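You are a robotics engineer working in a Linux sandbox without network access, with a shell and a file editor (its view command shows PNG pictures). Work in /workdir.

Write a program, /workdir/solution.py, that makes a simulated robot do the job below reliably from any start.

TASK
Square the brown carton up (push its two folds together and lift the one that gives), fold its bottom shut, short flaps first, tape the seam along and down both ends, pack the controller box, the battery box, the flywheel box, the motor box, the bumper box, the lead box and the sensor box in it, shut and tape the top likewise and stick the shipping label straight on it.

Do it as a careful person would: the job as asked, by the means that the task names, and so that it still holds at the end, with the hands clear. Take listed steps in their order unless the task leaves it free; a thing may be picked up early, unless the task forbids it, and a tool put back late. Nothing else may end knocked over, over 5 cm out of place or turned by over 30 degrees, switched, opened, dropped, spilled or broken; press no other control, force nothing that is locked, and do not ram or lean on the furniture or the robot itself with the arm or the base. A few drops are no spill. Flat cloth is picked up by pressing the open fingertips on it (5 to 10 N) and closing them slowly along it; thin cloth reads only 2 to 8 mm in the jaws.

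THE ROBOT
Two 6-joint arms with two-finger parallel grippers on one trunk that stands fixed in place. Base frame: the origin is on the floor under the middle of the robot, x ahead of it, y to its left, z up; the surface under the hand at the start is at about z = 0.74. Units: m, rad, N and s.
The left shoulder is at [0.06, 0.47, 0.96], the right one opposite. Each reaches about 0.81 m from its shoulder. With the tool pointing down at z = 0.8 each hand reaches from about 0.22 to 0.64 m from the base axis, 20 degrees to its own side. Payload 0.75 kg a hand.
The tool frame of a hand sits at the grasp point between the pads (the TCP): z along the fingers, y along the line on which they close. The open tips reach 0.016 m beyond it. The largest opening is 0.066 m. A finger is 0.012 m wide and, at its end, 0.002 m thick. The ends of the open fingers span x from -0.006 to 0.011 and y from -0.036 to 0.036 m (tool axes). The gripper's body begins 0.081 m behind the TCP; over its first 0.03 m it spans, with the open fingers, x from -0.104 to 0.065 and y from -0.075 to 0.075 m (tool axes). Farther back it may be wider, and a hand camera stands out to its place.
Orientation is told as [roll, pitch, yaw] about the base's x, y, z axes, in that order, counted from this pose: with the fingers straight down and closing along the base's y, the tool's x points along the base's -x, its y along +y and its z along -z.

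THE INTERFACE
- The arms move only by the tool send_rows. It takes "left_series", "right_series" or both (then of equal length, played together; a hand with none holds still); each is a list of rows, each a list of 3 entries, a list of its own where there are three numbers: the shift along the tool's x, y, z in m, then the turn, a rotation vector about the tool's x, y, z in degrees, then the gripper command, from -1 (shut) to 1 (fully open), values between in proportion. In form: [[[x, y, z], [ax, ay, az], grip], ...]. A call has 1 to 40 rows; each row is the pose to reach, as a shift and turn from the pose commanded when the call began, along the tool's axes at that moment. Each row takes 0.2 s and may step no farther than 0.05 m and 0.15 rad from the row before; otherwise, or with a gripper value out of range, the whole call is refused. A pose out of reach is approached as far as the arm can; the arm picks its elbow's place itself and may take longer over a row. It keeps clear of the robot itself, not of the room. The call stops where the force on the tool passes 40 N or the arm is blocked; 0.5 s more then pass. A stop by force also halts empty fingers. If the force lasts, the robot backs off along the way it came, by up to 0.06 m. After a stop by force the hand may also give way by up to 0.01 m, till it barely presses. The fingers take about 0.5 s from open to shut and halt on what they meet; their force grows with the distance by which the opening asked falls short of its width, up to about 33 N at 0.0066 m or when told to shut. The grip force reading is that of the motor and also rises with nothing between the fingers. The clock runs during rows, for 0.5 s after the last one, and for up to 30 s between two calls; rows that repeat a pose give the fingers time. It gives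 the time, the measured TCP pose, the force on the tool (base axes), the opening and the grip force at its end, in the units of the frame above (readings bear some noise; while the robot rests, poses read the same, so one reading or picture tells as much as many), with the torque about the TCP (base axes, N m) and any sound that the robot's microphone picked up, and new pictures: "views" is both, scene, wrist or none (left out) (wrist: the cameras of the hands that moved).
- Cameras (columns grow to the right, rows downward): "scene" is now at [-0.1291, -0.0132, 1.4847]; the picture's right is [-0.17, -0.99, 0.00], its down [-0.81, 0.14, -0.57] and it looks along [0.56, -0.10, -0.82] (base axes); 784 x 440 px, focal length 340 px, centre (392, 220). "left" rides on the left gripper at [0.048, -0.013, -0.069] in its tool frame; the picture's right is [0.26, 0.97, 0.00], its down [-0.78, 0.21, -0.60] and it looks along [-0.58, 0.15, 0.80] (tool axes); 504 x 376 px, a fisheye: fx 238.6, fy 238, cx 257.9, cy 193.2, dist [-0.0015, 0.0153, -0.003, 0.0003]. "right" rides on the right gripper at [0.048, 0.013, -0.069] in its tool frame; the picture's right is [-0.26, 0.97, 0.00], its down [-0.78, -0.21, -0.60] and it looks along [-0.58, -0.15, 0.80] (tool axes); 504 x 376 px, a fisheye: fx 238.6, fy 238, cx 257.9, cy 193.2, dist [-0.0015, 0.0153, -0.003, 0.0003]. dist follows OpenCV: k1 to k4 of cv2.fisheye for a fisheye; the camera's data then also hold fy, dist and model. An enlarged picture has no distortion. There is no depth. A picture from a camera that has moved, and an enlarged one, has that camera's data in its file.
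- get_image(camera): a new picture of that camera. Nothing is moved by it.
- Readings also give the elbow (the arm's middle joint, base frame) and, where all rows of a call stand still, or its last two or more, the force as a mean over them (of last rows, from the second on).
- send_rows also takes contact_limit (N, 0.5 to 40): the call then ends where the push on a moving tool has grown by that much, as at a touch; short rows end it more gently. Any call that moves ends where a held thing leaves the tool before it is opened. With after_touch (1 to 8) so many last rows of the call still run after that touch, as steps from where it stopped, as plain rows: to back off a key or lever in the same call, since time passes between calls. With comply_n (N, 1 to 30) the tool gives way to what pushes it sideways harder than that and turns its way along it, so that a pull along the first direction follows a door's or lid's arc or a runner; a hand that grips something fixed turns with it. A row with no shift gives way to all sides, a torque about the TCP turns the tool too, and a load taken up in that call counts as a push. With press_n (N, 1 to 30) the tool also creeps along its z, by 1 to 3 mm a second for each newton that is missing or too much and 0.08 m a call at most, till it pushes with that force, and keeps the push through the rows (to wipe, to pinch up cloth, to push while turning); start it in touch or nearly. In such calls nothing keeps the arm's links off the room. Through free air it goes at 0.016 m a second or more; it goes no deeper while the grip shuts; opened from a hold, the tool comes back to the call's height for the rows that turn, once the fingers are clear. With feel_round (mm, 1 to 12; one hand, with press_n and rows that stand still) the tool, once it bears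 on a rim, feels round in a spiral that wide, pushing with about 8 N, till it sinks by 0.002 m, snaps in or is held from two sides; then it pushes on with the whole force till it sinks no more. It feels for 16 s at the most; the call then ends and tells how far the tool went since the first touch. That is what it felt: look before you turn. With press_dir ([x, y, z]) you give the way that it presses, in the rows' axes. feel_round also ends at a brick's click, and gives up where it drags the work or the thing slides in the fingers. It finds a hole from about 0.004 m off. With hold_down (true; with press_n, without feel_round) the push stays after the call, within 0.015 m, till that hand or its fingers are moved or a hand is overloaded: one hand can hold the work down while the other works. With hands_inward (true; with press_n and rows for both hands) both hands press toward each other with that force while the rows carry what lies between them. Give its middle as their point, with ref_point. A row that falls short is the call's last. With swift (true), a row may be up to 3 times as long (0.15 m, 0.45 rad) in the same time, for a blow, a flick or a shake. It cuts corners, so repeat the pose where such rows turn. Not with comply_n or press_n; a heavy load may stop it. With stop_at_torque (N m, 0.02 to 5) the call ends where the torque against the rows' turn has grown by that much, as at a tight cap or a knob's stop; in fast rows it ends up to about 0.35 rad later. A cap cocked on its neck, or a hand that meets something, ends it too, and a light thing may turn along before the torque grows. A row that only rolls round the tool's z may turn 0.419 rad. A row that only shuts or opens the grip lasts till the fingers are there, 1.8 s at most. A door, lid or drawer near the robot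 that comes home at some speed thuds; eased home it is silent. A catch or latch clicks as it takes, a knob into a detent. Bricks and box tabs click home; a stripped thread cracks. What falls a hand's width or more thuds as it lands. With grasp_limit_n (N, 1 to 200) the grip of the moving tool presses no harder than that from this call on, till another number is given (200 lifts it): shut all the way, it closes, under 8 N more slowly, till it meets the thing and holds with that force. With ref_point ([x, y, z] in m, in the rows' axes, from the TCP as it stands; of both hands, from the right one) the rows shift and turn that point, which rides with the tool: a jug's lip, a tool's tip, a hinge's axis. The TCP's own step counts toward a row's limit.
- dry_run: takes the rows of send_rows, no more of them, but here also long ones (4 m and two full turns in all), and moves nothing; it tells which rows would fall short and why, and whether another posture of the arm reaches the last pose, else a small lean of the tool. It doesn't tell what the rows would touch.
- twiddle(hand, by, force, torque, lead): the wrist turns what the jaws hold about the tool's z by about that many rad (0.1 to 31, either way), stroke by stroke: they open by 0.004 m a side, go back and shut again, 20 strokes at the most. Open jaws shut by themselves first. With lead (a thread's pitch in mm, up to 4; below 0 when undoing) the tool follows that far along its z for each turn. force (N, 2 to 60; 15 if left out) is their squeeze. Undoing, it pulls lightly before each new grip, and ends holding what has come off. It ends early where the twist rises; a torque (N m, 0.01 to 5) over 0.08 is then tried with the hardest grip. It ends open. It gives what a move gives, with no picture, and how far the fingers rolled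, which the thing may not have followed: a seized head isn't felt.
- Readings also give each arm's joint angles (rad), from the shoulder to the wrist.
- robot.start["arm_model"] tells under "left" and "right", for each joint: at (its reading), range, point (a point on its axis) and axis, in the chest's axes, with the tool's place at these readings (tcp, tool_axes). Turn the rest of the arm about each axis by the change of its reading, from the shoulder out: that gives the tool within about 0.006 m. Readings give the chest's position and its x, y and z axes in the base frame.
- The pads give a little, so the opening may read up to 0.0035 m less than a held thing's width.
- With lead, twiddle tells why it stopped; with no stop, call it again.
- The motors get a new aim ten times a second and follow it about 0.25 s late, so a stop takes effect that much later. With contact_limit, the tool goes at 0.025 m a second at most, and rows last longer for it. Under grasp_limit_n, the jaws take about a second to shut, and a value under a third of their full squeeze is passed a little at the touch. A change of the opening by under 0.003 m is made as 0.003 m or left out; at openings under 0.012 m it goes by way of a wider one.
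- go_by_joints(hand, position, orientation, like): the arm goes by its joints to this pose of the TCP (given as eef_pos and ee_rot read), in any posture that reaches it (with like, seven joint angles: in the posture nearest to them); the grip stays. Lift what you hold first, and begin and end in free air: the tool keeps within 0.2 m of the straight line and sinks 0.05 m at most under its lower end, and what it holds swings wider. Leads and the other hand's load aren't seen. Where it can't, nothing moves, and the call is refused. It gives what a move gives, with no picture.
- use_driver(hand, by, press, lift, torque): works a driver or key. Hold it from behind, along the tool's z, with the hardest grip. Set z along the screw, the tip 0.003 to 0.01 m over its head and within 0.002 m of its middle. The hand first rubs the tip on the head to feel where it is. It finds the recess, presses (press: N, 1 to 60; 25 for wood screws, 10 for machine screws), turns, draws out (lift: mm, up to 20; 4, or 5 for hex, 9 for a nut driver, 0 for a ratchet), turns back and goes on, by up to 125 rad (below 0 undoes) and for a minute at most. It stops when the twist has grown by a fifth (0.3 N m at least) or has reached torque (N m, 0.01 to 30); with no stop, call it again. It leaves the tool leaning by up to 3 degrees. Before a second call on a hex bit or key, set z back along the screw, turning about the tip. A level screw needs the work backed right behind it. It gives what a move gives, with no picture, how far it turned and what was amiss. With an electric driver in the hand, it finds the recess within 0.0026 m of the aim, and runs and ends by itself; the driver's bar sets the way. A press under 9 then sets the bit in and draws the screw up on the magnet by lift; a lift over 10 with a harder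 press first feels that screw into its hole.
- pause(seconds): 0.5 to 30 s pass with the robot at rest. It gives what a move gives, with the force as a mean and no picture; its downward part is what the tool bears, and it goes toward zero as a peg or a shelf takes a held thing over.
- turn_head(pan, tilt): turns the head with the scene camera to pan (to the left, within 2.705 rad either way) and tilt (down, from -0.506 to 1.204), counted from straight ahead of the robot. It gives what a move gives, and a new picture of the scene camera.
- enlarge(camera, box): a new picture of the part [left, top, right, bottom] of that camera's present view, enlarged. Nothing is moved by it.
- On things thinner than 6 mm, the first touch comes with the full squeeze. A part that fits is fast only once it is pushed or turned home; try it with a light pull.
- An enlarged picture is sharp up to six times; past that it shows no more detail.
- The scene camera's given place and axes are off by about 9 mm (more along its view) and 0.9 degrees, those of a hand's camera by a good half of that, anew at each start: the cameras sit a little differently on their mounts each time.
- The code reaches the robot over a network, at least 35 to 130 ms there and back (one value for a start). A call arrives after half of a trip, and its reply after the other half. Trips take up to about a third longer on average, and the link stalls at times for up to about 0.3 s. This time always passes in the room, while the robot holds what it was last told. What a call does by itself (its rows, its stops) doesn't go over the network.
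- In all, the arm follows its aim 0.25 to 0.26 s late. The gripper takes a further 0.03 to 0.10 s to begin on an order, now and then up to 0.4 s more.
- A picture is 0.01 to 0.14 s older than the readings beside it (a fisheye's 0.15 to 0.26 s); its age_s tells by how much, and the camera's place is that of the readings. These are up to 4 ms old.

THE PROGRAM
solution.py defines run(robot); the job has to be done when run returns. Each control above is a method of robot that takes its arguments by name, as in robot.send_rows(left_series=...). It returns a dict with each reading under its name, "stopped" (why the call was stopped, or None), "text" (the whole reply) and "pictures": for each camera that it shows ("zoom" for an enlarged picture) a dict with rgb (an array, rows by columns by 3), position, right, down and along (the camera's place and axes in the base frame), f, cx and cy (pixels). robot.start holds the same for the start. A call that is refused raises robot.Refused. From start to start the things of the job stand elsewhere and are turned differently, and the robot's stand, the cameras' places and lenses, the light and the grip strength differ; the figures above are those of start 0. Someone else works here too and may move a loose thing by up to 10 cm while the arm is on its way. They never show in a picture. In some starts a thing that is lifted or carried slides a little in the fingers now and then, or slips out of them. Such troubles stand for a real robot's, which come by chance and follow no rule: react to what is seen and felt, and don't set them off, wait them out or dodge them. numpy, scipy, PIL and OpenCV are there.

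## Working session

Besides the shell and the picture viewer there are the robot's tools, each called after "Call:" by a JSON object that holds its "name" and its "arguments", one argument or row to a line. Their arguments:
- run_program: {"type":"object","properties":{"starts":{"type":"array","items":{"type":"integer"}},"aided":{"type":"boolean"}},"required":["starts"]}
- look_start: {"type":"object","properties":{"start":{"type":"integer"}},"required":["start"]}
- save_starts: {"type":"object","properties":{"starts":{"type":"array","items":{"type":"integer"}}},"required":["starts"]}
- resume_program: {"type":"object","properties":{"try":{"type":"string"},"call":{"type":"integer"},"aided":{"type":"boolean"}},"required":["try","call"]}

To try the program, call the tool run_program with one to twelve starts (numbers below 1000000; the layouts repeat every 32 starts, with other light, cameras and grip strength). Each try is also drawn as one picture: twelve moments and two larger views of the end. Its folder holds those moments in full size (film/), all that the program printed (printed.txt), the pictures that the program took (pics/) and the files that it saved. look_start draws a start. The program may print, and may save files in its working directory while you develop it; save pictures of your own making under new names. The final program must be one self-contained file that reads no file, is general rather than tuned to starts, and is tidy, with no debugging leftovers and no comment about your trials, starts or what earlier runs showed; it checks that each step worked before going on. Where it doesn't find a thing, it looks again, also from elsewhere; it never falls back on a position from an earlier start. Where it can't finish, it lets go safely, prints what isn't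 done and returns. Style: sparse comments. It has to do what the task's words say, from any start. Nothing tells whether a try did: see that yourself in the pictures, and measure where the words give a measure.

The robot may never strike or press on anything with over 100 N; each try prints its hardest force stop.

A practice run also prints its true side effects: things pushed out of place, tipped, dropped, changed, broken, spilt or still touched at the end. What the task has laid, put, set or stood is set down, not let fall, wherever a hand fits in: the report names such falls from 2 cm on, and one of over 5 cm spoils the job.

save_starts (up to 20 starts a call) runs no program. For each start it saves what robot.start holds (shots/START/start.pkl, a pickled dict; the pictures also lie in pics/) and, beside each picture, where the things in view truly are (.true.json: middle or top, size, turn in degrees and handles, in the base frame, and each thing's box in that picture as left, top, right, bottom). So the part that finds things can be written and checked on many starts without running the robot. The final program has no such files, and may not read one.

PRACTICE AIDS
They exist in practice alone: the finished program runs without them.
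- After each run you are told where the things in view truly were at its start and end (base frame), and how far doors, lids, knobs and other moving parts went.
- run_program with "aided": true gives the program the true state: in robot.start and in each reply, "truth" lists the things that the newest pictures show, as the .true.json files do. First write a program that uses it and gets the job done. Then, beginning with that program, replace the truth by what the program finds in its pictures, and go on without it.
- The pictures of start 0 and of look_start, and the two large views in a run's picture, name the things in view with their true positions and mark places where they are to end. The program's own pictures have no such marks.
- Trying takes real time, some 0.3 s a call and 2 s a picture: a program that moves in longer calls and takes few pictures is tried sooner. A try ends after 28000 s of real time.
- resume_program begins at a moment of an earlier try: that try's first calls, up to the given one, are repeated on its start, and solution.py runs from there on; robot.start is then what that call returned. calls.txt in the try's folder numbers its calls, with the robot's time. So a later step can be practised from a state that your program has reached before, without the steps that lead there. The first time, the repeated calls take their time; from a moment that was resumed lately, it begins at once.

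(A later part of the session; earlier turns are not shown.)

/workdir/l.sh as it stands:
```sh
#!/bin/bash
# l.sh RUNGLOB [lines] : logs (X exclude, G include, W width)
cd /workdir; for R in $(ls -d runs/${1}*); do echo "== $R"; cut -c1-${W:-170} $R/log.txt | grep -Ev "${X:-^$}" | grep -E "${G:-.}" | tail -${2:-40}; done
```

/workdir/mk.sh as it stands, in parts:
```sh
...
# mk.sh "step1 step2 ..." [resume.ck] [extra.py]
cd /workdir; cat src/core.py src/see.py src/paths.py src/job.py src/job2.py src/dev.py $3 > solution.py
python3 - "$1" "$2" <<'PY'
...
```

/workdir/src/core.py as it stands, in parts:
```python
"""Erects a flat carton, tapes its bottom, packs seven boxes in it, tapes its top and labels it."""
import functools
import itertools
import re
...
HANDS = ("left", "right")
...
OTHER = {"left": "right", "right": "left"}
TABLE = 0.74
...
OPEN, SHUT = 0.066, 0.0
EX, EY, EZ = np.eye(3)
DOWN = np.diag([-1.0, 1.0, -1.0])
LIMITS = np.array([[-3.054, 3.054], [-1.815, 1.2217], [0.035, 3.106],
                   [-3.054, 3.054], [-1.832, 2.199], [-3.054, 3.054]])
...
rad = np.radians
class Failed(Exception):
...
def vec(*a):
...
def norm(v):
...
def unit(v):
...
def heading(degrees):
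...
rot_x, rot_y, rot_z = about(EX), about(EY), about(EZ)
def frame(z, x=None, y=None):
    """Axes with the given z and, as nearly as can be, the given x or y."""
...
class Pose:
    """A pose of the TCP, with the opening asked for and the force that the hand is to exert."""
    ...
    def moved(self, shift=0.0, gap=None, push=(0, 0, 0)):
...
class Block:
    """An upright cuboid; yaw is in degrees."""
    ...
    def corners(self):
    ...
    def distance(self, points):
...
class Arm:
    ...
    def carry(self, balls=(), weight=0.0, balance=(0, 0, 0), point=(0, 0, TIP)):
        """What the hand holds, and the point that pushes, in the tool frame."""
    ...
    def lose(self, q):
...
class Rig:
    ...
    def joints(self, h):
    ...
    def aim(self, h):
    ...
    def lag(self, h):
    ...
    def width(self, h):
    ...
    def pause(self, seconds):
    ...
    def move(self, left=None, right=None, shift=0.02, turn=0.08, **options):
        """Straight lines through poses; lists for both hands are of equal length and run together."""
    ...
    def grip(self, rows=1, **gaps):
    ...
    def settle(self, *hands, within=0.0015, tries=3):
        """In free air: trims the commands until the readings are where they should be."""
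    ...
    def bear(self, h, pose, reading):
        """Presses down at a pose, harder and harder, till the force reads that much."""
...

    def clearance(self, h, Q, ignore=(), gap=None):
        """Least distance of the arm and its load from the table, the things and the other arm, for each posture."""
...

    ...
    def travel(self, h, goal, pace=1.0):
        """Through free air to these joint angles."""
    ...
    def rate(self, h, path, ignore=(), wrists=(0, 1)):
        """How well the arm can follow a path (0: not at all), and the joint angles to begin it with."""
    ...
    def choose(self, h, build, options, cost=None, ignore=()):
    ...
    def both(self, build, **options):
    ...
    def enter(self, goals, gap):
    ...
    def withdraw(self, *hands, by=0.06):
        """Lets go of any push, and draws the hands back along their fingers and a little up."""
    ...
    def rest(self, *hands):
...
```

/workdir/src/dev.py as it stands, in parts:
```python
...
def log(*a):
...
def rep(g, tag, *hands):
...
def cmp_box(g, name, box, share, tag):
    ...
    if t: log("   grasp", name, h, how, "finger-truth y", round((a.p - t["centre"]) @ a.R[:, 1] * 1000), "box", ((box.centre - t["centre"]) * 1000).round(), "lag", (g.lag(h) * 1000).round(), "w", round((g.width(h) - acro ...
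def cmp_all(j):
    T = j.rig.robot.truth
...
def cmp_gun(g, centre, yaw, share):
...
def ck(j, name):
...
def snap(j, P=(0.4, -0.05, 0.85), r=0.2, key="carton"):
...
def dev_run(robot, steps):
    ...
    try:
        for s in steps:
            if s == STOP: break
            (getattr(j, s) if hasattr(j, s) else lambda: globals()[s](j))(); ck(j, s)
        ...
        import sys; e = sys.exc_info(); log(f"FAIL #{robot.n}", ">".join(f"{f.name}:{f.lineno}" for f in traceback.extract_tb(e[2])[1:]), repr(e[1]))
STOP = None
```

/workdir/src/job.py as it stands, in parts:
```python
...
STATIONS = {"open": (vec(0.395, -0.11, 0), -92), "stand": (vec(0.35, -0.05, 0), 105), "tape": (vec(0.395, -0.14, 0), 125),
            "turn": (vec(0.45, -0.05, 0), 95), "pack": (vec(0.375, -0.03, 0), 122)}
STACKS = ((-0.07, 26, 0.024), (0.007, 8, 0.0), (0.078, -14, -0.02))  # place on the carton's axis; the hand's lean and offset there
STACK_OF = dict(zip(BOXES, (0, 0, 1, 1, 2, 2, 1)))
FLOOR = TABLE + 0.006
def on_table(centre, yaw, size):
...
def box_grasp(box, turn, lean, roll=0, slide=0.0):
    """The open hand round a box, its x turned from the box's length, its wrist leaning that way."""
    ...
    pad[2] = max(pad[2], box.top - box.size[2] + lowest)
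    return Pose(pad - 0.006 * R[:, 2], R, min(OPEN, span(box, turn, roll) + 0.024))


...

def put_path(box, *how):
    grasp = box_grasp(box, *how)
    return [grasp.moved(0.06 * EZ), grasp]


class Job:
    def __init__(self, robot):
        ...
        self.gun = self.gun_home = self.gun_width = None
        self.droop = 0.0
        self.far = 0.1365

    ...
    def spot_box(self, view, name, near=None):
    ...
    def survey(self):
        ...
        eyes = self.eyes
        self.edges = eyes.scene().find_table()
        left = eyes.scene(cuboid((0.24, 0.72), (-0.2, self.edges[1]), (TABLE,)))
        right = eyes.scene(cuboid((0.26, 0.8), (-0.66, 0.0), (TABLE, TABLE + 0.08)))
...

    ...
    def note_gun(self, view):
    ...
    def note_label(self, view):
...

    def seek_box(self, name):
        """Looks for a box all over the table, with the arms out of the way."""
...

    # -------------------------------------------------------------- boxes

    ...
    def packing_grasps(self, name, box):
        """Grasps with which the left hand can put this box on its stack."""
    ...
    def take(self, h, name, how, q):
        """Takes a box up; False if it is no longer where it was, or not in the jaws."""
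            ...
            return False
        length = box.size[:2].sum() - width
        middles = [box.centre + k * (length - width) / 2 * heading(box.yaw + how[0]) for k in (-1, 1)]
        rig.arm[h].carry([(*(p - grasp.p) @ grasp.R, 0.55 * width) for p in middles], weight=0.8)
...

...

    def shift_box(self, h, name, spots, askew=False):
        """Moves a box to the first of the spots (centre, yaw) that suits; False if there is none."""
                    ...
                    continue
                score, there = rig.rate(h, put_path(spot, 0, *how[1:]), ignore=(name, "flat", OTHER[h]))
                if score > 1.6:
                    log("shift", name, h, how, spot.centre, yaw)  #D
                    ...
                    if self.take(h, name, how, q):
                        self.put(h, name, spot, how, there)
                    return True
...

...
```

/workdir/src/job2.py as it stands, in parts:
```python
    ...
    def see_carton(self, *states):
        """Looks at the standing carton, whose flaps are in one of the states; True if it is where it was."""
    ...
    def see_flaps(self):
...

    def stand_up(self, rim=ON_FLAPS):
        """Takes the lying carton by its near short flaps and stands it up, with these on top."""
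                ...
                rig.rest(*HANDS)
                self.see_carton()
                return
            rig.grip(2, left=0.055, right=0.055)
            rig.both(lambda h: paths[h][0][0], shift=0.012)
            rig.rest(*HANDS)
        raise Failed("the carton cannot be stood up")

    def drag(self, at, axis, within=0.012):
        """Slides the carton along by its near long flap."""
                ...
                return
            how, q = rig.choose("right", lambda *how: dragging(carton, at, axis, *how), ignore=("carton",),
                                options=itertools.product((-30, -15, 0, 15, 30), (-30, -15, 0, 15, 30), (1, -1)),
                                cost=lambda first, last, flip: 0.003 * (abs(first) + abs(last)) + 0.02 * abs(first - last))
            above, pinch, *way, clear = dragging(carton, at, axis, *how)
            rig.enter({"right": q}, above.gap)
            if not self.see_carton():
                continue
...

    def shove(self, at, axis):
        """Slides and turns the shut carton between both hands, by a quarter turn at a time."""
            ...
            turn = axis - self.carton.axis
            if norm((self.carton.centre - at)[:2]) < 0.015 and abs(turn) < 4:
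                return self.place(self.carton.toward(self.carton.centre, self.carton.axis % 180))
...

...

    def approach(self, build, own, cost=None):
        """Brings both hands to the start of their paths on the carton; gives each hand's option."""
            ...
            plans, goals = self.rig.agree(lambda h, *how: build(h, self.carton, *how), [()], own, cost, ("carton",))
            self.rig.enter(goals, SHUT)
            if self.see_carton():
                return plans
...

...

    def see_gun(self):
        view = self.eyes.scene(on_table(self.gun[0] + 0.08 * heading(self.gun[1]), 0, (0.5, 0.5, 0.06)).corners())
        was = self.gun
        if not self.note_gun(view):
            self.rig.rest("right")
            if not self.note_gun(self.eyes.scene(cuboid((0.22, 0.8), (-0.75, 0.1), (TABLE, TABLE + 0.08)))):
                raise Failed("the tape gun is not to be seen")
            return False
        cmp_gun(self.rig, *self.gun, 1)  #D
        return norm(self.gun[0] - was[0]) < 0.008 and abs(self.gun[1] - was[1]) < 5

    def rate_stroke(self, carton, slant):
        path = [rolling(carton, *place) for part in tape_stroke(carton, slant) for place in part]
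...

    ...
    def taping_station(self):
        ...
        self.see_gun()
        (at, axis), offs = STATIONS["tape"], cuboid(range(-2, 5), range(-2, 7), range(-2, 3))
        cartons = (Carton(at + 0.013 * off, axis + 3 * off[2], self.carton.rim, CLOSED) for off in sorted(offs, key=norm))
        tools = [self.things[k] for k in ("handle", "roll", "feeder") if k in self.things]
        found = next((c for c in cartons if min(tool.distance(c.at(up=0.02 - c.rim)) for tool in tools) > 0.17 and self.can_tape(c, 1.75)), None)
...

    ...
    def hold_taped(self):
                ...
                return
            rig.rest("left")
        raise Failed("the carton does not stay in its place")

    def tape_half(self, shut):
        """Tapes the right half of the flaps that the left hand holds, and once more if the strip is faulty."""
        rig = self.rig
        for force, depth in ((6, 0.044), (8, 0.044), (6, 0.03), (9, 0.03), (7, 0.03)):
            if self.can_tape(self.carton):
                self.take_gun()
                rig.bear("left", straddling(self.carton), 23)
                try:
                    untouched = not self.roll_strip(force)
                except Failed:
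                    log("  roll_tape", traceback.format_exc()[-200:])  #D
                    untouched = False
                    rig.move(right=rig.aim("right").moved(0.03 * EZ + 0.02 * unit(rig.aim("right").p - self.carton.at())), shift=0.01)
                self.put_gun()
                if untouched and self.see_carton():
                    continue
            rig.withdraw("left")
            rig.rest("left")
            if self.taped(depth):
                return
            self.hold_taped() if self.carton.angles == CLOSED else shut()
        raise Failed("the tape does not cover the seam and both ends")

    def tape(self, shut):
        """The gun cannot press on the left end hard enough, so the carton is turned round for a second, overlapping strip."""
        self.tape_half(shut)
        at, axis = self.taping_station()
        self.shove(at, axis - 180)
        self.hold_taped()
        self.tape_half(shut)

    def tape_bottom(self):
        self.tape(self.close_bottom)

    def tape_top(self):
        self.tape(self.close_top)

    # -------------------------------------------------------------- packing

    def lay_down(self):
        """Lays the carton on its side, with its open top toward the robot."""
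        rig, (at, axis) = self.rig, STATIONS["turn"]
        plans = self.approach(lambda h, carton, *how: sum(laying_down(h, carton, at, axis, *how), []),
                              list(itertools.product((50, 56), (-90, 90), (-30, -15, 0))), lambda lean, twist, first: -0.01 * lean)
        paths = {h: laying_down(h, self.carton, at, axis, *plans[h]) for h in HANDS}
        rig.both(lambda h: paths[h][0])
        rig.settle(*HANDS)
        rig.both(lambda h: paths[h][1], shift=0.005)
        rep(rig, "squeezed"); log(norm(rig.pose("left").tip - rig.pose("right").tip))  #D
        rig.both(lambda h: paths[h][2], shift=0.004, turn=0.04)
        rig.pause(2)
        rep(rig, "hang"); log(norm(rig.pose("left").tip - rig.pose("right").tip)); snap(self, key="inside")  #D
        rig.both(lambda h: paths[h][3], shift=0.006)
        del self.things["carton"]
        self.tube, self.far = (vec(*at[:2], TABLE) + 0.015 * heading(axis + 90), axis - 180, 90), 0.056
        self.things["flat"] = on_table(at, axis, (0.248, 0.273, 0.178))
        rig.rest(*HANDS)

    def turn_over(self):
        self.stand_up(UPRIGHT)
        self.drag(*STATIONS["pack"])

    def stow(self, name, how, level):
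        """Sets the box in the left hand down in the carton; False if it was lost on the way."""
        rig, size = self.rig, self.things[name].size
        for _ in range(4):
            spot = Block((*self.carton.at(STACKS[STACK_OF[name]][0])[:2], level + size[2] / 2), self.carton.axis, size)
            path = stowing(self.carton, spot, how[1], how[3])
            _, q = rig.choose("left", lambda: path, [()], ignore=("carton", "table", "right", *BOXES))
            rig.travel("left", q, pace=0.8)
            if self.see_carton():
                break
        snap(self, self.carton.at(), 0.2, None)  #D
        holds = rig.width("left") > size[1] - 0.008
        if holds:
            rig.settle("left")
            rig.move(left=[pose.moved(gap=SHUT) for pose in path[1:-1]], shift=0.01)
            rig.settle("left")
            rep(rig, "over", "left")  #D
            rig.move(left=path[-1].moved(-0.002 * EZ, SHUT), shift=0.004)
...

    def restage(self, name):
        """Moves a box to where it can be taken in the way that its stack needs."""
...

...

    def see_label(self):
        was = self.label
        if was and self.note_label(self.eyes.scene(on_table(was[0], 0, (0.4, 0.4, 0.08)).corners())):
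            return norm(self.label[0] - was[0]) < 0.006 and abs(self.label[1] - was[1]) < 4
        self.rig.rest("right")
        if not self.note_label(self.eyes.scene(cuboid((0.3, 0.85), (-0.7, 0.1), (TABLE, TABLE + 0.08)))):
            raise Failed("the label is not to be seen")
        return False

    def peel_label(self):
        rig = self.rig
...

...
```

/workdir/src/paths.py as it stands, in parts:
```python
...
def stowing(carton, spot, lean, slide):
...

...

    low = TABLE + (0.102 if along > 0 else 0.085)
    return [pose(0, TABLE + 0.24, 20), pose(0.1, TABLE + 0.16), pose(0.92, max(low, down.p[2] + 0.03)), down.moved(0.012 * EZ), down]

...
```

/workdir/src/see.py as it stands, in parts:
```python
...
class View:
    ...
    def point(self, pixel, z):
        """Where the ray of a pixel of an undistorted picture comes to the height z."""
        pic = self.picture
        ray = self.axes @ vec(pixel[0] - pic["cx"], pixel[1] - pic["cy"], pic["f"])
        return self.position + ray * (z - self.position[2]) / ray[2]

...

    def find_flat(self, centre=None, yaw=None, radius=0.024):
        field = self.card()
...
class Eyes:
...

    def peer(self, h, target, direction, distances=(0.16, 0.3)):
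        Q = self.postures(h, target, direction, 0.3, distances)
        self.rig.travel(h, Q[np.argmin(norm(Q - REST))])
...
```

```bash
cd /workdir && python3 - <<'EOF'
s=open('src/see.py').read()
s=s.replace('''        """Where the ray of a pixel of an undistorted picture comes to the height z."""
        pic = self.picture
        ray = self.axes @ vec(pixel[0] - pic["cx"], pixel[1] - pic["cy"], pic["f"])
''','''        """Where the ray of a pixel comes to the height z."""
        pic = self.picture
        d = (pixel - vec(pic["cx"], pic["cy"])) / pic["f"] + 1e-9
        ray = self.axes @ vec(*d, norm(d) / np.tan(norm(d)) if pic.get("model") == "fisheye" else 1)
''')
s=s.replace('''    def find_flat(self, centre=None''','''    def find_swing(self, name, hand, corners):
        """By how many degrees the box in a hand has swung round the pads; its corners are those it had in the tool frame."""
        field, rim = self.likeness(BOXES[name][1]) - 0.4, np.linspace(corners[:, None], corners, 5).reshape(-1, 3)

        def cover(angle, slid):
            pixels = self.project(hand.p + ((rim - PAD) @ rot_y(rad(angle)).T + PAD + slid * EZ) @ hand.R.T)
            return field[cv2.fillConvexPoly(np.zeros(field.shape, np.uint8), cv2.convexHull(np.int32(pixels)), 1) > 0].sum()

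        return max(itertools.product(range(-72, 73, 8), (-0.004, 0.002, 0.008)), key=lambda option: cover(*option))[0]

    def find_flat(self, centre=None''')
s=s.replace('''    def peer(self, h, target, direction, distances=(0.16, 0.3)):
        Q = self.postures(h, target, direction, 0.3, distances)''','''    def peer(self, h, target, direction, spread=0.3, distances=(0.16, 0.3)):
        Q = self.postures(h, target, direction, spread, distances)''')
open('src/see.py','w').write(s)

s=open('src/core.py').read()
s=s.replace("EX, EY, EZ = np.eye(3)\n","EX, EY, EZ = np.eye(3)\nPAD = 0.006 * EZ\n")
s=s.replace('''    def clearance(self, h, Q''','''    def lower(self, h, pose, heights):
        """Goes down through these heights over a pose, till what the hand holds is borne."""
        for up in heights:
            if not self.move(**{h: pose.moved(up * EZ, SHUT)}, shift=0.004) or self.lag(h)[2] < -0.0045:
                break
        log("   lowered", round(up * 1000), (self.lag(h) * 1000).round())  #D

    def clearance(self, h, Q''')
open('src/core.py','w').write(s)

s=open('src/paths.py').read()
s=s.replace("pose(0, TABLE + 0.24, 20), pose(0.1, TABLE + 0.16), pose(0.92, max(low, down.p[2] + 0.03)), down.moved(0.012 * EZ), down]","pose(0, TABLE + 0.27, 26), pose(0.1, TABLE + 0.16), pose(0.92, max(low, down.p[2] + 0.03)), down.moved(0.02 * EZ), down]")
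open('src/paths.py','w').write(s)

s=open('src/job.py').read()
s=s.replace("        self.edges = eyes.scene().find_table()\n","        ends, side = eyes.scene().find_table()\n        self.edges = ends[:, 0].max(), side\n")
s=s.replace("return Pose(pad - 0.006 * R[:, 2], R,","return Pose(pad - R @ PAD, R,")
s=s.replace('''def put_path(box, *how):
    grasp = box_grasp(box, *how)
    return [grasp.moved(0.06 * EZ), grasp]
''','''def put_path(box, lean, roll, slide=0.0):
    """Down at a slant, which drags a box that hangs by one end level again; then straight up."""
    down = box_grasp(box, 0, lean, roll, slide)
    return [down.moved(0.075 * EZ - 2 * slide * heading(box.yaw)), down.moved(0.012 * EZ), down, down.moved(0.06 * EZ)]
''')
s=s.replace("        self.droop = 0.0\n","        self.droop, self.held = 0.0, None\n        self.levels, self.unpacked = [FLOOR] * 3, list(BOXES)\n")
a=s.index("    def seek_box"); b=s.index("    # -------------------------------------------------------------- boxes")
s=s[:a]+'''    def search_table(self, found, what):
        """Looks all over the table, with the arms out of the way and then with the hands' cameras."""
        self.rig.rest(*HANDS)
        for y in (0.3, -0.05, -0.4):
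            if found(self.eyes.scene(cuboid((0.22, 0.8), (y - 0.33, y + 0.33), (TABLE,)))):
                return
        for h, x, y in (("left", 0.45, 0.3), ("left", 0.55, 0.05), ("right", 0.55, -0.15), ("right", 0.45, -0.4)):
            seen = found(self.eyes.peer(h, vec(x, y, TABLE), vec(0.2, 0, -1), 0.4, (0.25, 0.38)))
            self.rig.rest(h)
            if seen:
                return
        raise Failed(f"the {what} is not to be seen")

    def seek_box(self, name):
        self.search_table(lambda view: self.spot_box(view, name), name + " box")

'''+s[b:]
a=s.index("        length = box.size[:2].sum() - width\n"); b=s.index("    def shift_box")
s=s[:a]+'''        home = Block(box.centre, box.yaw + 90 * round(how[0] / 90), (box.size[:2].sum() - width, width, box.size[2]))
        self.held = h, name, home, how[1:]
        self.things[name] = Block(-EZ, 0, home.size)
        rig.arm[h].carry([(*PAD, norm(home.corners() - grasp.p - grasp.R @ PAD).max() - 0.005)], weight=0.8)
        return True

    def holds_box(self):
        h, _, home, _ = self.held
        return self.rig.width(h) > home.size[1] - 0.008

    def release(self, spot, down):
        h, name, *_ = self.held
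        self.rig.arm[h].carry()
        self.rig.grip(2, **{h: down.gap})
        self.things[name], self.held = spot, None

    def put(self, spot=None):
        """Sets the box in the hand down, or back where it was; looks for it if it was lost on the way."""
        rig, (h, name, home, how) = self.rig, self.held
        path = _, near, down, above = put_path(spot or home, *how)
        rig.travel(h, rig.choose(h, lambda: path, [()], ignore=("table", *self.things))[1], pace=0.8)
        if self.holds_box():
            rig.move(**{h: near.moved(gap=SHUT)}, shift=0.01)
            rig.settle(h, tries=1)
            rig.lower(h, down, (0.004, 0, -0.004))
        placed = self.holds_box()
        self.release(spot or home, down)
        rig.move(**{h: above}, shift=0.012)
        cmp_box(rig, name, spot or home, 1, "put")  #D
        if not placed:
            self.seek_box(name)

'''+s[b:]
s=s.replace('''                score, there = rig.rate(h, put_path(spot, 0, *how[1:]), ignore=(name, "flat", OTHER[h]))
                if score > 1.6:''','''                if rig.rate(h, put_path(spot, *how[1:]), ignore=(name, "flat", OTHER[h]))[0] > 1.6:''')
s=s.replace("self.put(h, name, spot, how, there)","self.put(spot)")
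open('src/job.py','w').write(s)

s=open('src/job2.py').read()
# stand_up / lay_down checks
s=s.replace('''    def stand_up(self, rim=ON_FLAPS):''','''    def stands(self):
        """Whether the carton that was being tipped now stands, or lies."""
        view = self.eyes.scene(cuboid((0.2, 0.62), (-0.36, 0.24), (TABLE, TABLE + 0.28)))
        up = view.find_card(self.carton.shape, [self.carton.angles], self.carton.centre, self.carton.axis)[3]
        down = view.find_card(functools.partial(tube, far=self.far), [self.tube[2]], *self.tube[:2])[3]
        log("stands", round(up, 2), round(down, 2))  #D
        self.things.pop("carton" if down > up else "flat", None)
        return up >= down

    def stand_up(self, rim=ON_FLAPS):''')
s=s.replace('''                self.see_carton()
                return
            rig.grip(2, left=0.055, right=0.055)
            rig.both(lambda h: paths[h][0][0], shift=0.012)
            rig.rest(*HANDS)
''','''                if self.stands():
                    return
            else:
                rig.grip(2, left=0.055, right=0.055)
                rig.both(lambda h: paths[h][0][0], shift=0.012)
                rig.rest(*HANDS)
''')
s=s.replace('''            above, pinch, *way, clear = dragging(carton, at, axis, *how)
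''','''            above, pinch, *way, clear = dragging(carton, at, axis, *how)
            rig.rest("left")
''')
s=s.replace('''                                cost=lambda first, last, flip: 0.003 * (abs(first) + abs(last)) + 0.02 * abs(first - last))
            above, pinch, *way, clear = dragging(carton, at, axis, *how)
            rig.rest("left")
''','''                                cost=lambda first, last, flip: 0.003 * (abs(first) + abs(last)) + 0.02 * abs(first - last))
            above, pinch, *way, clear = dragging(carton, at, axis, *how)
''').replace('''            how, q = rig.choose("right", lambda *how: dragging(''','''            rig.rest("left")
            how, q = rig.choose("right", lambda *how: dragging(''')
a=s.index("    def see_gun"); b=s.index("    def rate_stroke")
s=s[:a]+'''    def see_gun(self):
        """Looks at the lying tape gun; True if it is where it was."""
        was = self.gun
        if not (was and self.note_gun(self.eyes.scene(on_table(was[0] + 0.08 * heading(was[1]), 0, (0.5, 0.5, 0.06)).corners()))):
            self.search_table(self.note_gun, "tape gun")
            return False
        cmp_gun(self.rig, *self.gun, 1)  #D
        return norm(self.gun[0] - was[0]) < 0.008 and abs(self.gun[1] - was[1]) < 5

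'''+s[b:]
s=s.replace('''        (at, axis), offs = STATIONS["tape"], cuboid(range(-2, 5), range(-2, 7), range(-2, 3))
''','''        (at, axis), offs = STATIONS["tape"], cuboid(range(-2, 5), range(-2, 7), range(-2, 3))
        at = at + max(self.edges[0] + 0.115 - at[0], 0) * EX
''')
a=s.index("    def tape_half"); b=s.index("    # -------------------------------------------------------------- packing")
s=s[:a]+'''    def tape_half(self, shut):
        """Shuts the flaps, holds them, and tapes the right end and half the seam; once more if the strip is faulty."""
        rig, holding = self.rig, False
        for force, depth in ((6, 0.044), (8, 0.044), (6, 0.03), (9, 0.03), (7, 0.03)):
            if not holding:
                self.hold_taped() if self.see_flaps() == 90 else shut()
            if self.can_tape(self.carton):
                self.take_gun()
                rig.bear("left", straddling(self.carton), 23)
                try:
                    holding = not self.roll_strip(force)
                except Failed:
                    log("  roll_tape", traceback.format_exc()[-200:])  #D
                    holding = False
                    rig.move(right=rig.aim("right").moved(0.03 * EZ + 0.02 * unit(rig.aim("right").p - self.carton.at())), shift=0.01)
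                self.put_gun()
                if holding and self.see_carton():
                    continue
            holding = False
            rig.withdraw("left")
            rig.rest("left")
            if self.taped(depth):
                return
        raise Failed("the tape does not cover the seam and the end")

    def tape_bottom(self):
        self.tape_half(self.close_bottom)

    def tape_top(self):
        self.tape_half(self.close_top)

    def turn_round(self):
        """The gun cannot press on the left end hard enough, so the ends change places for a second, overlapping strip."""
        at, axis = self.taping_station()
        self.shove(at, axis - 180)

'''+s[b:]
a=s.index("    def lay_down"); b=s.index("    def restage")
s=s[:a]+'''    def lay_down(self):
        """Lays the carton on its side, with its open top toward the robot."""
        rig, (at, axis) = self.rig, STATIONS["turn"]
        for _ in range(4):
            self.shove(*STATIONS["tape"], 0.03)
            plans = self.approach(lambda h, carton, *how: sum(laying_down(h, carton, at, axis, *how), []),
                                  list(itertools.product((50, 56), (-90, 90), (-30, -15, 0))), lambda lean, twist, first: -0.01 * lean, OPEN)
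            paths = {h: laying_down(h, self.carton, at, axis, *plans[h]) for h in HANDS}
            rig.both(lambda h: paths[h][0])
            rig.settle(*HANDS)
            rig.both(lambda h: paths[h][1], shift=0.005)
            rep(rig, "squeezed"); log(norm(rig.pose("left").tip - rig.pose("right").tip))  #D
            rig.both(lambda h: paths[h][2], shift=0.004, turn=0.04)
            rig.pause(2)
            rep(rig, "hang"); log(norm(rig.pose("left").tip - rig.pose("right").tip)); snap(self, key="inside")  #D
            rig.both(lambda h: paths[h][3], shift=0.006)
            self.tube, self.far = (vec(*at[:2], TABLE), axis - 180, 90), 0.056
            self.things["flat"] = on_table(at, axis, (0.248, 0.273, 0.178))
            standing = self.things.pop("carton")
            rig.rest(*HANDS)
            self.things["carton"] = standing
            if not self.stands():
                return
        raise Failed("the carton cannot be laid on its side")

    def turn_upright(self):
        self.stand_up(UPRIGHT)

    def stow(self):
        """Sets the box in the left hand down on its stack; False if it has swung round in the jaws or is lost."""
        rig, (_, name, home, (lean, _, slide)) = self.rig, self.held
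        stack = STACK_OF[name]
        for _ in range(4):
            spot = Block((*self.carton.at(STACKS[stack][0])[:2], self.levels[stack] + home.size[2] / 2), self.carton.axis, home.size)
            path = stowing(self.carton, spot, lean, slide)
            rig.travel("left", rig.choose("left", lambda: path, [()], ignore=("carton", "table", "right", *BOXES))[1], pace=0.8)
            if self.see_carton():
                break
            self.drag(*STATIONS["pack"], 0.025)
        else:
            raise Failed("the carton does not stay in its place")
        if self.holds_box():
            grasp = box_grasp(home, 0, lean, 0, slide)
            swing = self.eyes.hand("left").find_swing(name, rig.pose("left"), (home.corners() - grasp.p) @ grasp.R)
            log("   swing", swing); cmp_held(self)  #D
            if abs(swing) > 20:
                self.put()
                return False
            rig.settle("left")
            rig.move(left=[pose.moved(gap=SHUT) for pose in path[1:-1]], shift=0.01)
            rig.settle("left", tries=2)
            rig.lower("left", path[-1], np.arange(0.012, -0.017, -0.004))
        placed, top = self.holds_box(), spot.top + rig.pose("left").p[2] - path[-1].p[2]
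        self.release(spot, path[-1])
        rig.move(left=[pose for pose in path[-2::-1] if pose.p[2] > rig.aim("left").p[2] - 0.005], shift=0.015)
        cmp_box(rig, name, spot, round(top - spot.top, 3), "put")  #D
        if placed:
            self.levels[stack] = np.clip(top, spot.top - 0.003, spot.top + 0.03)
        elif not self.lies_in_carton(name):
            self.seek_box(name)
            return False
        return True

    def lies_in_carton(self, name):
        view = self.eyes.peer("left", self.carton.at(up=-0.08), -EZ, 0.15, (0.26, 0.32))
        fits = (view.find_box(name, None, level) for level in {FLOOR, *self.levels})
        return any(share > 0.45 and self.things["carton"].distance(box.centre) < 0 for box, share in fits)

    def pack_box(self, name):
        for _ in range(8):
            found = self.packing_grasps(name, self.things[name])
            log("pack", name, found and found[0][0])  #D
            if not found:
                self.restage(name)
            elif self.take("left", name, *found[0]) and self.stow():
                return
        raise Failed(f"the {name} box cannot be packed")

    def pack(self):
        self.drag(*STATIONS["pack"])
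        while self.unpacked:
            self.pack_box(self.unpacked[0])
            del self.things[self.unpacked.pop(0)]
        self.rig.rest("left")

'''+s[b:]
s=s.replace("    def approach(self, build, own, cost=None):","    def approach(self, build, own, cost=None, gap=SHUT):").replace("self.rig.enter(goals, SHUT)\n            if self.see_carton():","self.rig.enter(goals, gap)\n            if self.see_carton():")
s=s.replace("def shove(self, at, axis):","def shove(self, at, axis, within=0.015):").replace("[:2]) < 0.015 and abs(turn) < 4:","[:2]) < within and abs(turn) < 270 * within:")
a=s.index("    def see_label"); b=s.index("    def peel_label")
s=s[:a]+'''    def see_label(self):
        """Looks at the label on its feeder; True if it is where it was."""
        was = self.label
        if not (was and self.note_label(self.eyes.scene(on_table(was[0], 0, (0.4, 0.4, 0.08)).corners()))):
            self.search_table(self.note_label, "label")
            return False
        return norm(self.label[0] - was[0]) < 0.006 and abs(self.label[1] - was[1]) < 4

'''+s[b:]
s+='''
    # -------------------------------------------------------------- troubles

    def stand_clear(self):
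        """Puts down what the hands hold and takes them out of the way, as far as that can be done."""
        rig = self.rig

        def leave(h):
            if rig.clearance(h, rig.joints(h)[None])[0] < 0.01:
                if not (self.gun_home if h == "right" else self.held):
                    rig.grip(2, **{h: max(rig.width(h), 0.03)})
                rig.withdraw(h)

        for h in HANDS:
            rig.arm[h].lose(rig.joints(h))
        for action in (lambda: leave("right"), lambda: leave("left"), lambda: self.held and self.put(),
                       lambda: self.gun_home and self.put_gun(), lambda: rig.rest("left"), lambda: rig.rest("right")):
            with contextlib.suppress(Failed, rig.robot.Refused):
                action()


STEPS = (("calibrating the cameras", Job.calibrate), ("finding the things", Job.survey), ("making room", Job.clear),
         ("squaring the carton", Job.square), ("standing it up", Job.stand_up),
         ("shutting and taping its bottom", Job.tape_bottom), ("turning it round", Job.turn_round), ("taping the other end", Job.tape_bottom),
         ("laying it down", Job.lay_down), ("standing it upright", Job.turn_upright), ("packing the boxes", Job.pack),
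         ("shutting and taping its top", Job.tape_top), ("turning it round", Job.turn_round), ("taping the other end", Job.tape_top),
         ("sticking the label on", Job.stick_label))


def run(robot):
    job = Job(robot)
    for done, (_, step) in enumerate(STEPS):
        for _ in range(2):
            try:
                step(job)
                break
            except (Failed, robot.Refused) as trouble:
                print(f"Trouble: {trouble}.")
                job.stand_clear()
        else:
            print("Not done: " + ", ".join(what for what, _ in STEPS[done:]) + ".")
            return
    print("The carton is packed, taped and labelled.")
'''
open('src/job2.py','w').write(s)
s=open('src/core.py').read().replace("import functools\n","import contextlib\nimport functools\n"); open('src/core.py','w').write(s)

s=open('src/dev.py').read()
s=s.replace("def cmp_all(j):",'''def cmp_held(j):
    h, name, home, how = j.held; t = j.rig.robot.truth.get(name + " box"); p = j.rig.pose(h); g = box_grasp(home, 0, *how)
    if t: log("   held shift", (((np.array(t["centre"]) - p.p) @ p.R - (home.centre - g.p) @ g.R) * 1000).round(), "tilt", t.get("tilt"))
def cmp_all(j):''')
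a=s.index("    try:\n        for s in steps"); b=s.index("STOP = None")
s=s[:a]+'''    for k, v in dict(held=None, levels=[FLOOR] * 3, unpacked=list(BOXES)).items(): j.__dict__.setdefault(k, v)
    if j.eyes: j.eyes.__dict__.setdefault("brink", None)
    for s in steps:
        for attempt in range(2):
            try:
                n = s.rstrip("0123456789"); (getattr(j, n) if hasattr(j, n) else lambda: globals()[n](j))(); ck(j, s); break
            except Exception as e:
                log(f"FAIL #{robot.n}", ">".join(f"{f.name}:{f.lineno}" for f in traceback.extract_tb(e.__traceback__)[1:]), repr(e))
                if not isinstance(e, (Failed, robot.Refused)): return
                j.stand_clear()
        else: return
    log("DONE")
'''+s[b:]
open('src/dev.py','w').write(s)
open('ALL','w').write("calibrate survey clear square stand_up tape_bottom1 turn_round1 tape_bottom2 lay_down turn_upright pack tape_top1 turn_round2 tape_top2 stick_label\n")
EOF
./mk.sh "turn_over pack tape_top1 turn_round2 tape_top2 stick_label" runs/101_start3/turn_over.ck
```

```text
resume 101_start3 at call 430
```

Call:
{"name": "resume_program", "arguments": {
  "try": "101_start3",
  "call": 430,
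  "aided": true
}}

```text
start 3: the program ran to its end; ended at 2278 s after 666 calls; force stops 0; side effects: none; picture: runs/103_start3/film.png
truly, at the start (base frame, m): brown carton middle [0.489, -0.05, 0.742], turned -92.0 degrees; controller box middle [0.505, 0.13, 0.752], turned -101.0 degrees; brown carton inside top [0.444, -0.049, 0.828], turned -92.0 degrees; battery box middle [0.381, 0.266, 0.756], turned 0.0 degrees; flywheel box middle [0.304, 0.369, 0.75], turned 136.0 degrees; motor box middle [0.312, 0.184, 0.759], turned 14.0 degrees; bumper box middle [0.422, 0.351, 0.754], turned 41.0 degrees; lead box middle [0.595, 0.228, 0.753], turned -96.0 degrees; sensor box middle [0.404, 0.164, 0.751], turned 42.0 degrees; shipping label middle [0.668, -0.286, 0.815], turned -66.0 degrees; brown carton front bottom flap middle [0.395, -0.048, 0.742], turned to 0.0 degrees (shut 90.0, open 0.0); brown carton left bottom flap middle [0.4, -0.013, 0.749], turned to 0.0 degrees (shut 90.0, open 0.0); brown carton back bottom flap middle [0.39, -0.217, 0.752], turned to 0.0 degrees (shut 90.0, open 0.0); brown carton right bottom flap middle [0.393, -0.253, 0.745], turned to -0.0 degrees (shut 90.0, open 0.0); brown carton left wall middle [0.49, -0.015, 0.749], turned to 2.0 degrees (shut 90.0, open 0.0); brown carton back wall middle [0.484, -0.22, 0.752], turned to 178.0 degrees (shut 90.0, open 0.0)
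truly, at the end (base frame, m): brown carton middle [0.458, -0.093, 0.792], turned -52.0 degrees; controller box middle [0.344, -0.086, 0.759], turned 127.0 degrees; brown carton inside top [0.39, -0.147, 0.748], turned -52.0 degrees; battery box middle [0.348, -0.088, 0.787], turned 126.0 degrees; flywheel box middle [0.391, -0.15, 0.753], turned -142.0 degrees; motor box middle [0.391, -0.151, 0.782], turned 128.0 degrees; bumper box middle [0.433, -0.206, 0.761], turned 129.0 degrees; lead box middle [0.434, -0.204, 0.788], turned -51.0 degrees; sensor box middle [0.39, -0.151, 0.812], turned -143.0 degrees; shipping label middle [0.668, -0.286, 0.815], turned -66.0 degrees; red tape gun middle [0.44, -0.396, 0.769], turned 3.0 degrees; brown carton right top flap middle [0.439, -0.205, 0.839], turned to 89.8 degrees (shut 90.0, open 0.0); brown carton right wall middle [0.464, -0.24, 0.792], turned to 91.9 degrees (shut 90.0, open 0.0)
truly, parts that move: brown carton front bottom flap turns from 90 (shut) to 0 (open) degrees: 0 at the start, 0 to 90.3 on the way, 90 at the end; brown carton left bottom flap turns from 90 (shut) to 0 (open) degrees: 0 at the start, 0 to 90 on the way, 89.7 at the end; brown carton back bottom flap turns from 90 (shut) to 0 (open) degrees: 0 at the start, 0 to 90 on the way, 90 at the end; brown carton right bottom flap turns from 90 (shut) to 0 (open) degrees: -0 at the start, -0 to 90.1 on the way, 89.7 at the end; brown carton left wall turns from 90 (shut) to 0 (open) degrees: 2 at the start, 2 to 92 on the way, 91.9 at the end; brown carton back wall turns from 90 (shut) to 0 (open) degrees: 178 at the start, 88 to 178 on the way, 88.1 at the end; brown carton back top flap turns from 90 (shut) to 0 (open) degrees: -0.6 at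 the start, -0.6 to 90.3 on the way, 89.9 at the end; brown carton right top flap turns from 90 (shut) to 0 (open) degrees: 1.3 at the start, 1.3 to 97 on the way, 89.8 at the end
```

```bash
cd /workdir && X='flap [0-9]|  T |gun share|carton \[|see .* near' W=150 ./l.sh 103 150
```

```text
== runs/103_start3
   grasp motor left (270, 8, 0, 0.0) finger-truth y -2 box [1. 1. 0.] lag [-1.  0. -1.] w -0.9
   swing 8
   held shift [ 2. -3.  3.] tilt 17
   lowered 0 [-0.  1. -6.]
   see motor put [ 4.  1. -1.] yaw -0 share 0.01
pack bumper (180, -14, 0, -0.02)
   grasp bumper left (180, -14, 0, -0.02) finger-truth y -1 box [3. 1. 0.] lag [ 2.  1. -0.] w -1.0
   #547 send_rows STOP stopped in row 13 (left hand): the held thing left the tool; the commanded pose is now the measured one
   see bumper put [-178. -164.    6.] yaw -0 share 0.25
pack bumper (180, -14, 0, -0.02)
   grasp bumper left (180, -14, 0, -0.02) finger-truth y 0 box [3. 2. 0.] lag [-1. -0. -2.] w -1.0
   swing 32
   held shift [ 2. -4.  1.] tilt 40
   lowered -4 [-3. -0. -6.]
   see bumper put [1. 1. 0.] yaw 0 share 1.00
pack bumper (0, -14, 0, -0.02)
   grasp bumper left (0, -14, 0, -0.02) finger-truth y 0 box [5. 1. 0.] lag [ 1. -2.  2.] w -0.8
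   swing 32
   held shift [ 3. -4. -2.] tilt 40
   lowered -4 [-4.  0. -3.]
   see bumper put [-0.  3.  0.] yaw -2 share 1.00
pack bumper (0, -14, 0, -0.02)
   grasp bumper left (0, -14, 0, -0.02) finger-truth y 1 box [4. 2. 0.] lag [ 1. -1.  1.] w -1.0
   swing 32
   held shift [ 2. -3. -0.] tilt 43
   lowered 0 [-4. -1. -6.]
   see bumper put [-0.  2.  0.] yaw -0 share 1.00
pack bumper (0, -14, 0, -0.02)
   grasp bumper left (0, -14, 0, -0.02) finger-truth y 0 box [5. 3. 0.] lag [-1. -1. -1.] w -1.0
   swing 40
   held shift [ 3. -4.  1.] tilt 39
   lowered -4 [-2. -1. -6.]
   see bumper put [4. 2. 0.] yaw -0 share 1.00
pack bumper (0, -14, 0, -0.02)
   grasp bumper left (0, -14, 0, -0.02) finger-truth y 0 box [4. 2. 0.] lag [2. 1. 3.] w -1.0
   swing 24
   held shift [ 1. -3. -3.] tilt 40
   lowered -4 [-2. -2. -2.]
   see bumper put [-1. -1.  0.] yaw -0 share 1.00
pack bumper (0, -14, 0, -0.02)
   grasp bumper left (0, -14, 0, -0.02) finger-truth y 0 box [4. 2. 0.] lag [3. 2. 2.] w -1.0
   swing 16
   held shift [-1. -3. -3.] tilt 42
   lowered -8 [ 1. -1. -6.]
   see bumper put [ 2.  2. -1.] yaw -0 share -0.00
pack lead (180, -14, 0, -0.02)
   grasp lead left (180, -14, 0, -0.02) finger-truth y -4 box [1. 3. 0.] lag [-4.  2. -9.] w -0.8
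   #703 send_rows STOP stopped in row 6 (left hand): the held thing left the tool; the commanded pose is now the measured one
pack lead (180, -14, 0, -0.02)
   grasp lead left (180, -14, 0, -0.02) finger-truth y -3 box [6. 2. 0.] lag [3. 1. 4.] w -0.9
   swing 0
   held shift [ 1. -4. -5.] tilt 40
   lowered -8 [-1.  1. -6.]
   see lead put [ 1.  5. -3.] yaw -0 share -0.00
pack sensor (90, 8, 0, 0.0)
   grasp sensor left (90, 8, 0, 0.0) finger-truth y 1 box [3. 0. 0.] lag [-2. -1. -1.] w -1.8
   swing 0
   held shift [ 2. -4.  1.] tilt 17
   lowered -12 [-1.  1. -6.]
   see sensor put [3. 2. 6.] yaw -0 share -0.01
CK pack #759 t=1511
station [ 0.395 -0.14   0.74 ] 125.0
drag (0, 0, 1)
pinch #771 t=1527 r tip[ 0.308 -0.082  0.893] e[-2. -1. -2.] r[ 0.  0. -0.] F[-0. -1.  3.] w2.5
agree 1.64 {'left': (45, 41), 'right': (30, 49)}
wedge #785 t=1563 l tip[ 0.347 -0.074  0.845] e[ 4. -2. 10.] r[-1. -0. -0.] F[ 1. -1.  3.] w0.0
wedge #785 t=1563 r tip[ 0.401 -0.136  0.819] e[ 1. -2.  2.] r[-0. -0. -0.] F[ 1. -1.  5.] w65.9
far #794 t=1579 l tip[ 0.403 -0.094  0.887] e[12.  1. 21.] r[-2. -2.  1.] F[ 7. -6.  4.] w0.0
far #794 t=1579 r tip[ 0.4   -0.137  0.817] e[ 0. -2. -0.] r[-0. -0. -0.] F[ 2. -1.  4.] w65.5
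long #811 t=1602 l tip[ 0.387 -0.091  0.852] e[ 5. -5. 25.] r[-2. -2.  1.] F[-0. -1. 14.] w0.0
long #811 t=1602 r tip[ 0.37  -0.139  0.851] e[ 4.  3. 10.] r[ 1. -1. -1.] F[-2. -0. 10.] w39.6
hold #818 t=1622 l tip[ 0.354 -0.082  0.852] e[3. 1. 0.] r[-0. -1.  0.] F[ 2. -5. 12.] w65.9
heights [0.008 0.007]
gun #829 t=1633 r tip[ 0.391 -0.414  0.751] e[-0.  0. -1.] r[ 0.  0. -0.] F[-3. -1.  3.] w22.0
slant 16
  #840 f0 tw-0 read[-164    1  -46] true[-170  -10  -48] psi150 yw-6 F[ 3  4 -3] w21.8
  #842 f0 tw-0 read[-139   -1  -48] true[-143  -13  -48] psi152 yw-6 F[-5 -3 -6] w21.8
  #843 f2 tw-0 read[-138   -3  -48] true[-143  -15  -49] psi151 yw-6 F[-5 -2 -6] w21.8
  #844 f3 tw-0 read[-137   -3  -47] true[-143  -16  -49] psi151 yw-7 F[-5 -2 -5] w21.8
  #845 f4 tw-0 read[-136   -4  -46] true[-143  -14  -50] psi150 yw-6 F[-9 -2 -5] w22.0
  #846 f6 tw-1 read[-134   -4  -44] true[-143  -15  -52] psi149 yw-7 F[-10  -3  -6] w22.3
  #847 f8 tw-2 read[-128   -5  -41] true[-142   -9  -59] psi146 yw-4 F[-10  -3  -6] w23.2 rip
  #848 f10 tw-6 read[-122  -10  -19] true[-142  -14  -59] psi144 yw-4 F[-6  2 -2] w25.4
  #849 f10 tw-14 read[-114  -16   17] true[-143  -15  -48] psi141 yw-2 F[-9 -0 -8] w28.8 snap rip
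  #850 f11 tw-15 read[-114  -17   28] true[-143  -17  -38] psi141 yw-2 F[-12  -1  -7] w29.0
  #851 f11 tw-15 read[-113  -18   39] true[-143  -17  -28] psi141 yw-2 F[-12  -2  -8] w29.2 rip
  #852 f11 tw-15 read[-113  -18   45] true[-142  -15  -21] psi141 yw-1 F[-12  -3  -8] w29.2
  #853 f0 tw-15 read[-111    1   62] true[-139    7   17] psi136 yw-0 F[-2 -4 -5] w26.5 rip
  #854 f0 tw-15 read[-82   0  55] true[-100   -5   40] psi119 yw-3 F[-4 -4 -5] w23.6
  #855 f0 tw-7 read[-89   1  31] true[-95  -7  28] psi101 yw-3 F[-2 -3 -4] w22.0
  #857 f0 tw0 read[-110   -4   14] true[-107   -6   14] psi105 yw-3 F[-1 -0  6] w22.1 rip
  #858 f0 tw0 read[-37  -1  11] true[-30  -3  14] psi113 yw-2 F[-3 -3  2] w22.3 rip rip
  #859 f0 tw0 read[36  1  8] true[44 -4 14] psi120 yw-2 F[-2 -2 -1] w22.3 rip rip
  #860 f0 tw2 read[24 -0 46] true[23 -7 45] psi116 yw-2 F[ 0 -1 -6] w21.8
  #861 f0 tw-0 read[-32   1 161] true[-33  -4 160] psi124 yw-3 F[ 2  3 -6] w21.8 snap
seam [0.52 0.5  0.5  0.5  0.5  0.48 0.48 0.49 0.46 0.01 0.01 0.02]
taped [0.51 0.49 0.5  0.5  0.51 0.49] [0.29 0.24 0.21]
CK tape_top1 #881 t=1741
station [ 0.395 -0.14   0.74 ] 125.0
agree 1.82 {'left': (45, 20, -1), 'right': (45, 0, 1)}
shoved #893 t=1769 l tip[ 0.438 -0.024  0.82 ] e[ 0. -1.  6.] r[-0. -0.  0.] F[-6.  8.  2.] w66.1
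shoved #893 t=1769 r tip[ 0.356 -0.265  0.814] e[ 1. -2.  1.] r[ 0. -0. -1.] F[ 4. -0. -2.] w66.1
agree 1.78 {'left': (135, 30, -1), 'right': (135, 10, 1)}
shoved #907 t=1809 l tip[ 0.394 -0.019  0.818] e[-2. -1.  3.] r[ 0.  0. -0.] F[-7.  8.  5.] w66.1
shoved #907 t=1809 r tip[ 0.406 -0.275  0.816] e[ 7. -8.  3.] r[ 0. -1. -2.] F[ 6. -6.  1.] w66.1
agree 1.86 {'left': (135, 10, -1), 'right': (135, 0, -1)}
shoved #920 t=1840 l tip[ 0.396 -0.014  0.816] e[ 2. -0.  2.] r[-1. -0.  0.] F[-4.  4.  1.] w66.1
shoved #920 t=1840 r tip[ 0.399 -0.271  0.813] e[ 2. -2.  0.] r[ 0. -0. -0.] F[ 3. -0. -1.] w66.1
agree 1.86 {'left': (135, 10, -1), 'right': (135, 0, -1)}
shoved #930 t=1870 l tip[ 0.395 -0.012  0.812] e[ 1.  1. -1.] r[0. 0. 0.] F[-4.  5.  0.] w66.1
shoved #930 t=1870 r tip[ 0.398 -0.272  0.811] e[ 0. -3. -2.] r[-1.  0.  0.] F[ 3.  1. -1.] w66.1
agree 1.86 {'left': (135, 10, -1), 'right': (135, 0, -1)}
shoved #943 t=1902 l tip[ 0.396 -0.013  0.817] e[3. 0. 3.] r[-0. -0.  0.] F[-1.  3.  0.] w66.1
shoved #943 t=1902 r tip[ 0.398 -0.27   0.811] e[ 0. -1. -2.] r[-0.  0. -0.] F[4. 1. 0.] w66.1
agree 1.86 {'left': (135, 10, -1), 'right': (135, 0, -1)}
shoved #956 t=1935 l tip[ 0.397 -0.012  0.816] e[3. 2. 3.] r[-0.  0.  0.] F[-4.  4. -1.] w66.1
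shoved #956 t=1935 r tip[ 0.398 -0.27   0.813] e[ 1. -1. -0.] r[-0.  0.  0.] F[ 2.  1. -1.] w65.9
agree 1.86 {'left': (135, 10, -1), 'right': (135, 0, -1)}
shoved #969 t=1967 l tip[ 0.395 -0.012  0.812] e[ 1.  2. -1.] r[0. 0. 0.] F[-3.  5.  0.] w66.1
shoved #969 t=1967 r tip[ 0.398 -0.269  0.814] e[1. 0. 1.] r[ 0.  0. -0.] F[ 4.  2. -1.] w66.1
agree 1.86 {'left': (135, 10, -1), 'right': (135, 0, -1)}
shoved #982 t=1999 l tip[ 0.397 -0.011  0.812] e[ 3.  2. -1.] r[ 0. -0.  0.] F[-3.  4.  0.] w66.1
shoved #982 t=1999 r tip[ 0.399 -0.27   0.814] e[ 1. -1.  1.] r[-0. -0.  0.] F[ 3.  2. -1.] w65.9
FAIL #985 turn_round:2035>shove:1738 Failed('the carton cannot be brought to its place')
station [ 0.395 -0.14   0.74 ] 125.0
agree 1.86 {'left': (135, 10, -1), 'right': (135, 0, -1)}
shoved #1000 t=2036 l tip[ 0.396 -0.014  0.817] e[ 2. -0.  3.] r[-1. -0. -0.] F[-3.  6. -1.] w66.1
shoved #1000 t=2036 r tip[ 0.397 -0.271  0.812] e[-0. -2. -1.] r[-0. -0.  1.] F[ 3.  1. -1.] w65.9
agree 1.86 {'left': (135, 10, -1), 'right': (135, 0, -1)}
shoved #1013 t=2068 l tip[ 0.397 -0.012  0.815] e[3. 1. 2.] r[-0. -0. -0.] F[-4.  5. -0.] w66.1
shoved #1013 t=2068 r tip[ 0.397 -0.269  0.813] e[-0.  0.  0.] r[ 0. -0. -0.] F[ 3.  1. -1.] w65.9
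agree 1.86 {'left': (135, 10, -1), 'right': (135, 0, -1)}
shoved #1024 t=2099 l tip[ 0.395 -0.014  0.812] e[ 1. -0. -2.] r[-0.  0.  0.] F[-5.  6.  0.] w66.1
shoved #1024 t=2099 r tip[ 0.398 -0.269  0.812] e[ 1.  0. -1.] r[-0. -0. -0.] F[ 4.  2. -1.] w65.9
agree 1.86 {'left': (135, 10, -1), 'right': (135, 0, -1)}
shoved #1037 t=2132 l tip[ 0.397 -0.012  0.814] e[3. 1. 1.] r[-0. -0.  0.] F[-4.  5. -0.] w66.1
shoved #1037 t=2132 r tip[ 0.398 -0.269  0.814] e[0. 0. 1.] r[0. 0. 0.] F[ 3.  2. -1.] w65.9
agree 1.86 {'left': (135, 10, -1), 'right': (135, 0, -1)}
shoved #1050 t=2164 l tip[ 0.396 -0.013  0.816] e[2. 0. 2.] r[-0. -0.  0.] F[-3.  5. -0.] w66.1
shoved #1050 t=2164 r tip[ 0.399 -0.269  0.813] e[1. 0. 0.] r[-0. -0.  0.] F[ 2.  1. -1.] w65.9
agree 1.86 {'left': (135, 10, -1), 'right': (135, 0, -1)}
shoved #1063 t=2197 l tip[ 0.395 -0.015  0.818] e[ 1. -1.  5.] r[-0. -0. -0.] F[-4.  7.  1.] w66.1
shoved #1063 t=2197 r tip[ 0.397 -0.269  0.812] e[-1. -0. -1.] r[ 0. -0.  0.] F[ 3.  1. -1.] w66.1
agree 1.86 {'left': (135, 10, -1), 'right': (135, 0, -1)}
shoved #1076 t=2229 l tip[ 0.395 -0.014  0.816] e[ 1. -0.  2.] r[-0. -0. -0.] F[-4.  6.  0.] w66.1
shoved #1076 t=2229 r tip[ 0.396 -0.27   0.812] e[-1. -1. -1.] r[-0.  0.  0.] F[ 3.  1. -1.] w65.9
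agree 1.86 {'left': (135, 10, -1), 'right': (135, 0, -1)}
shoved #1089 t=2261 l tip[ 0.395 -0.014  0.815] e[ 1. -1.  2.] r[-0.  0.  0.] F[-4.  6.  0.] w66.1
shoved #1089 t=2261 r tip[ 0.398 -0.27   0.811] e[ 1. -1. -2.] r[-0.  0.  0.] F[ 3.  1. -2.] w65.9
FAIL #1092 turn_round:2035>shove:1738 Failed('the carton cannot be brought to its place')
```

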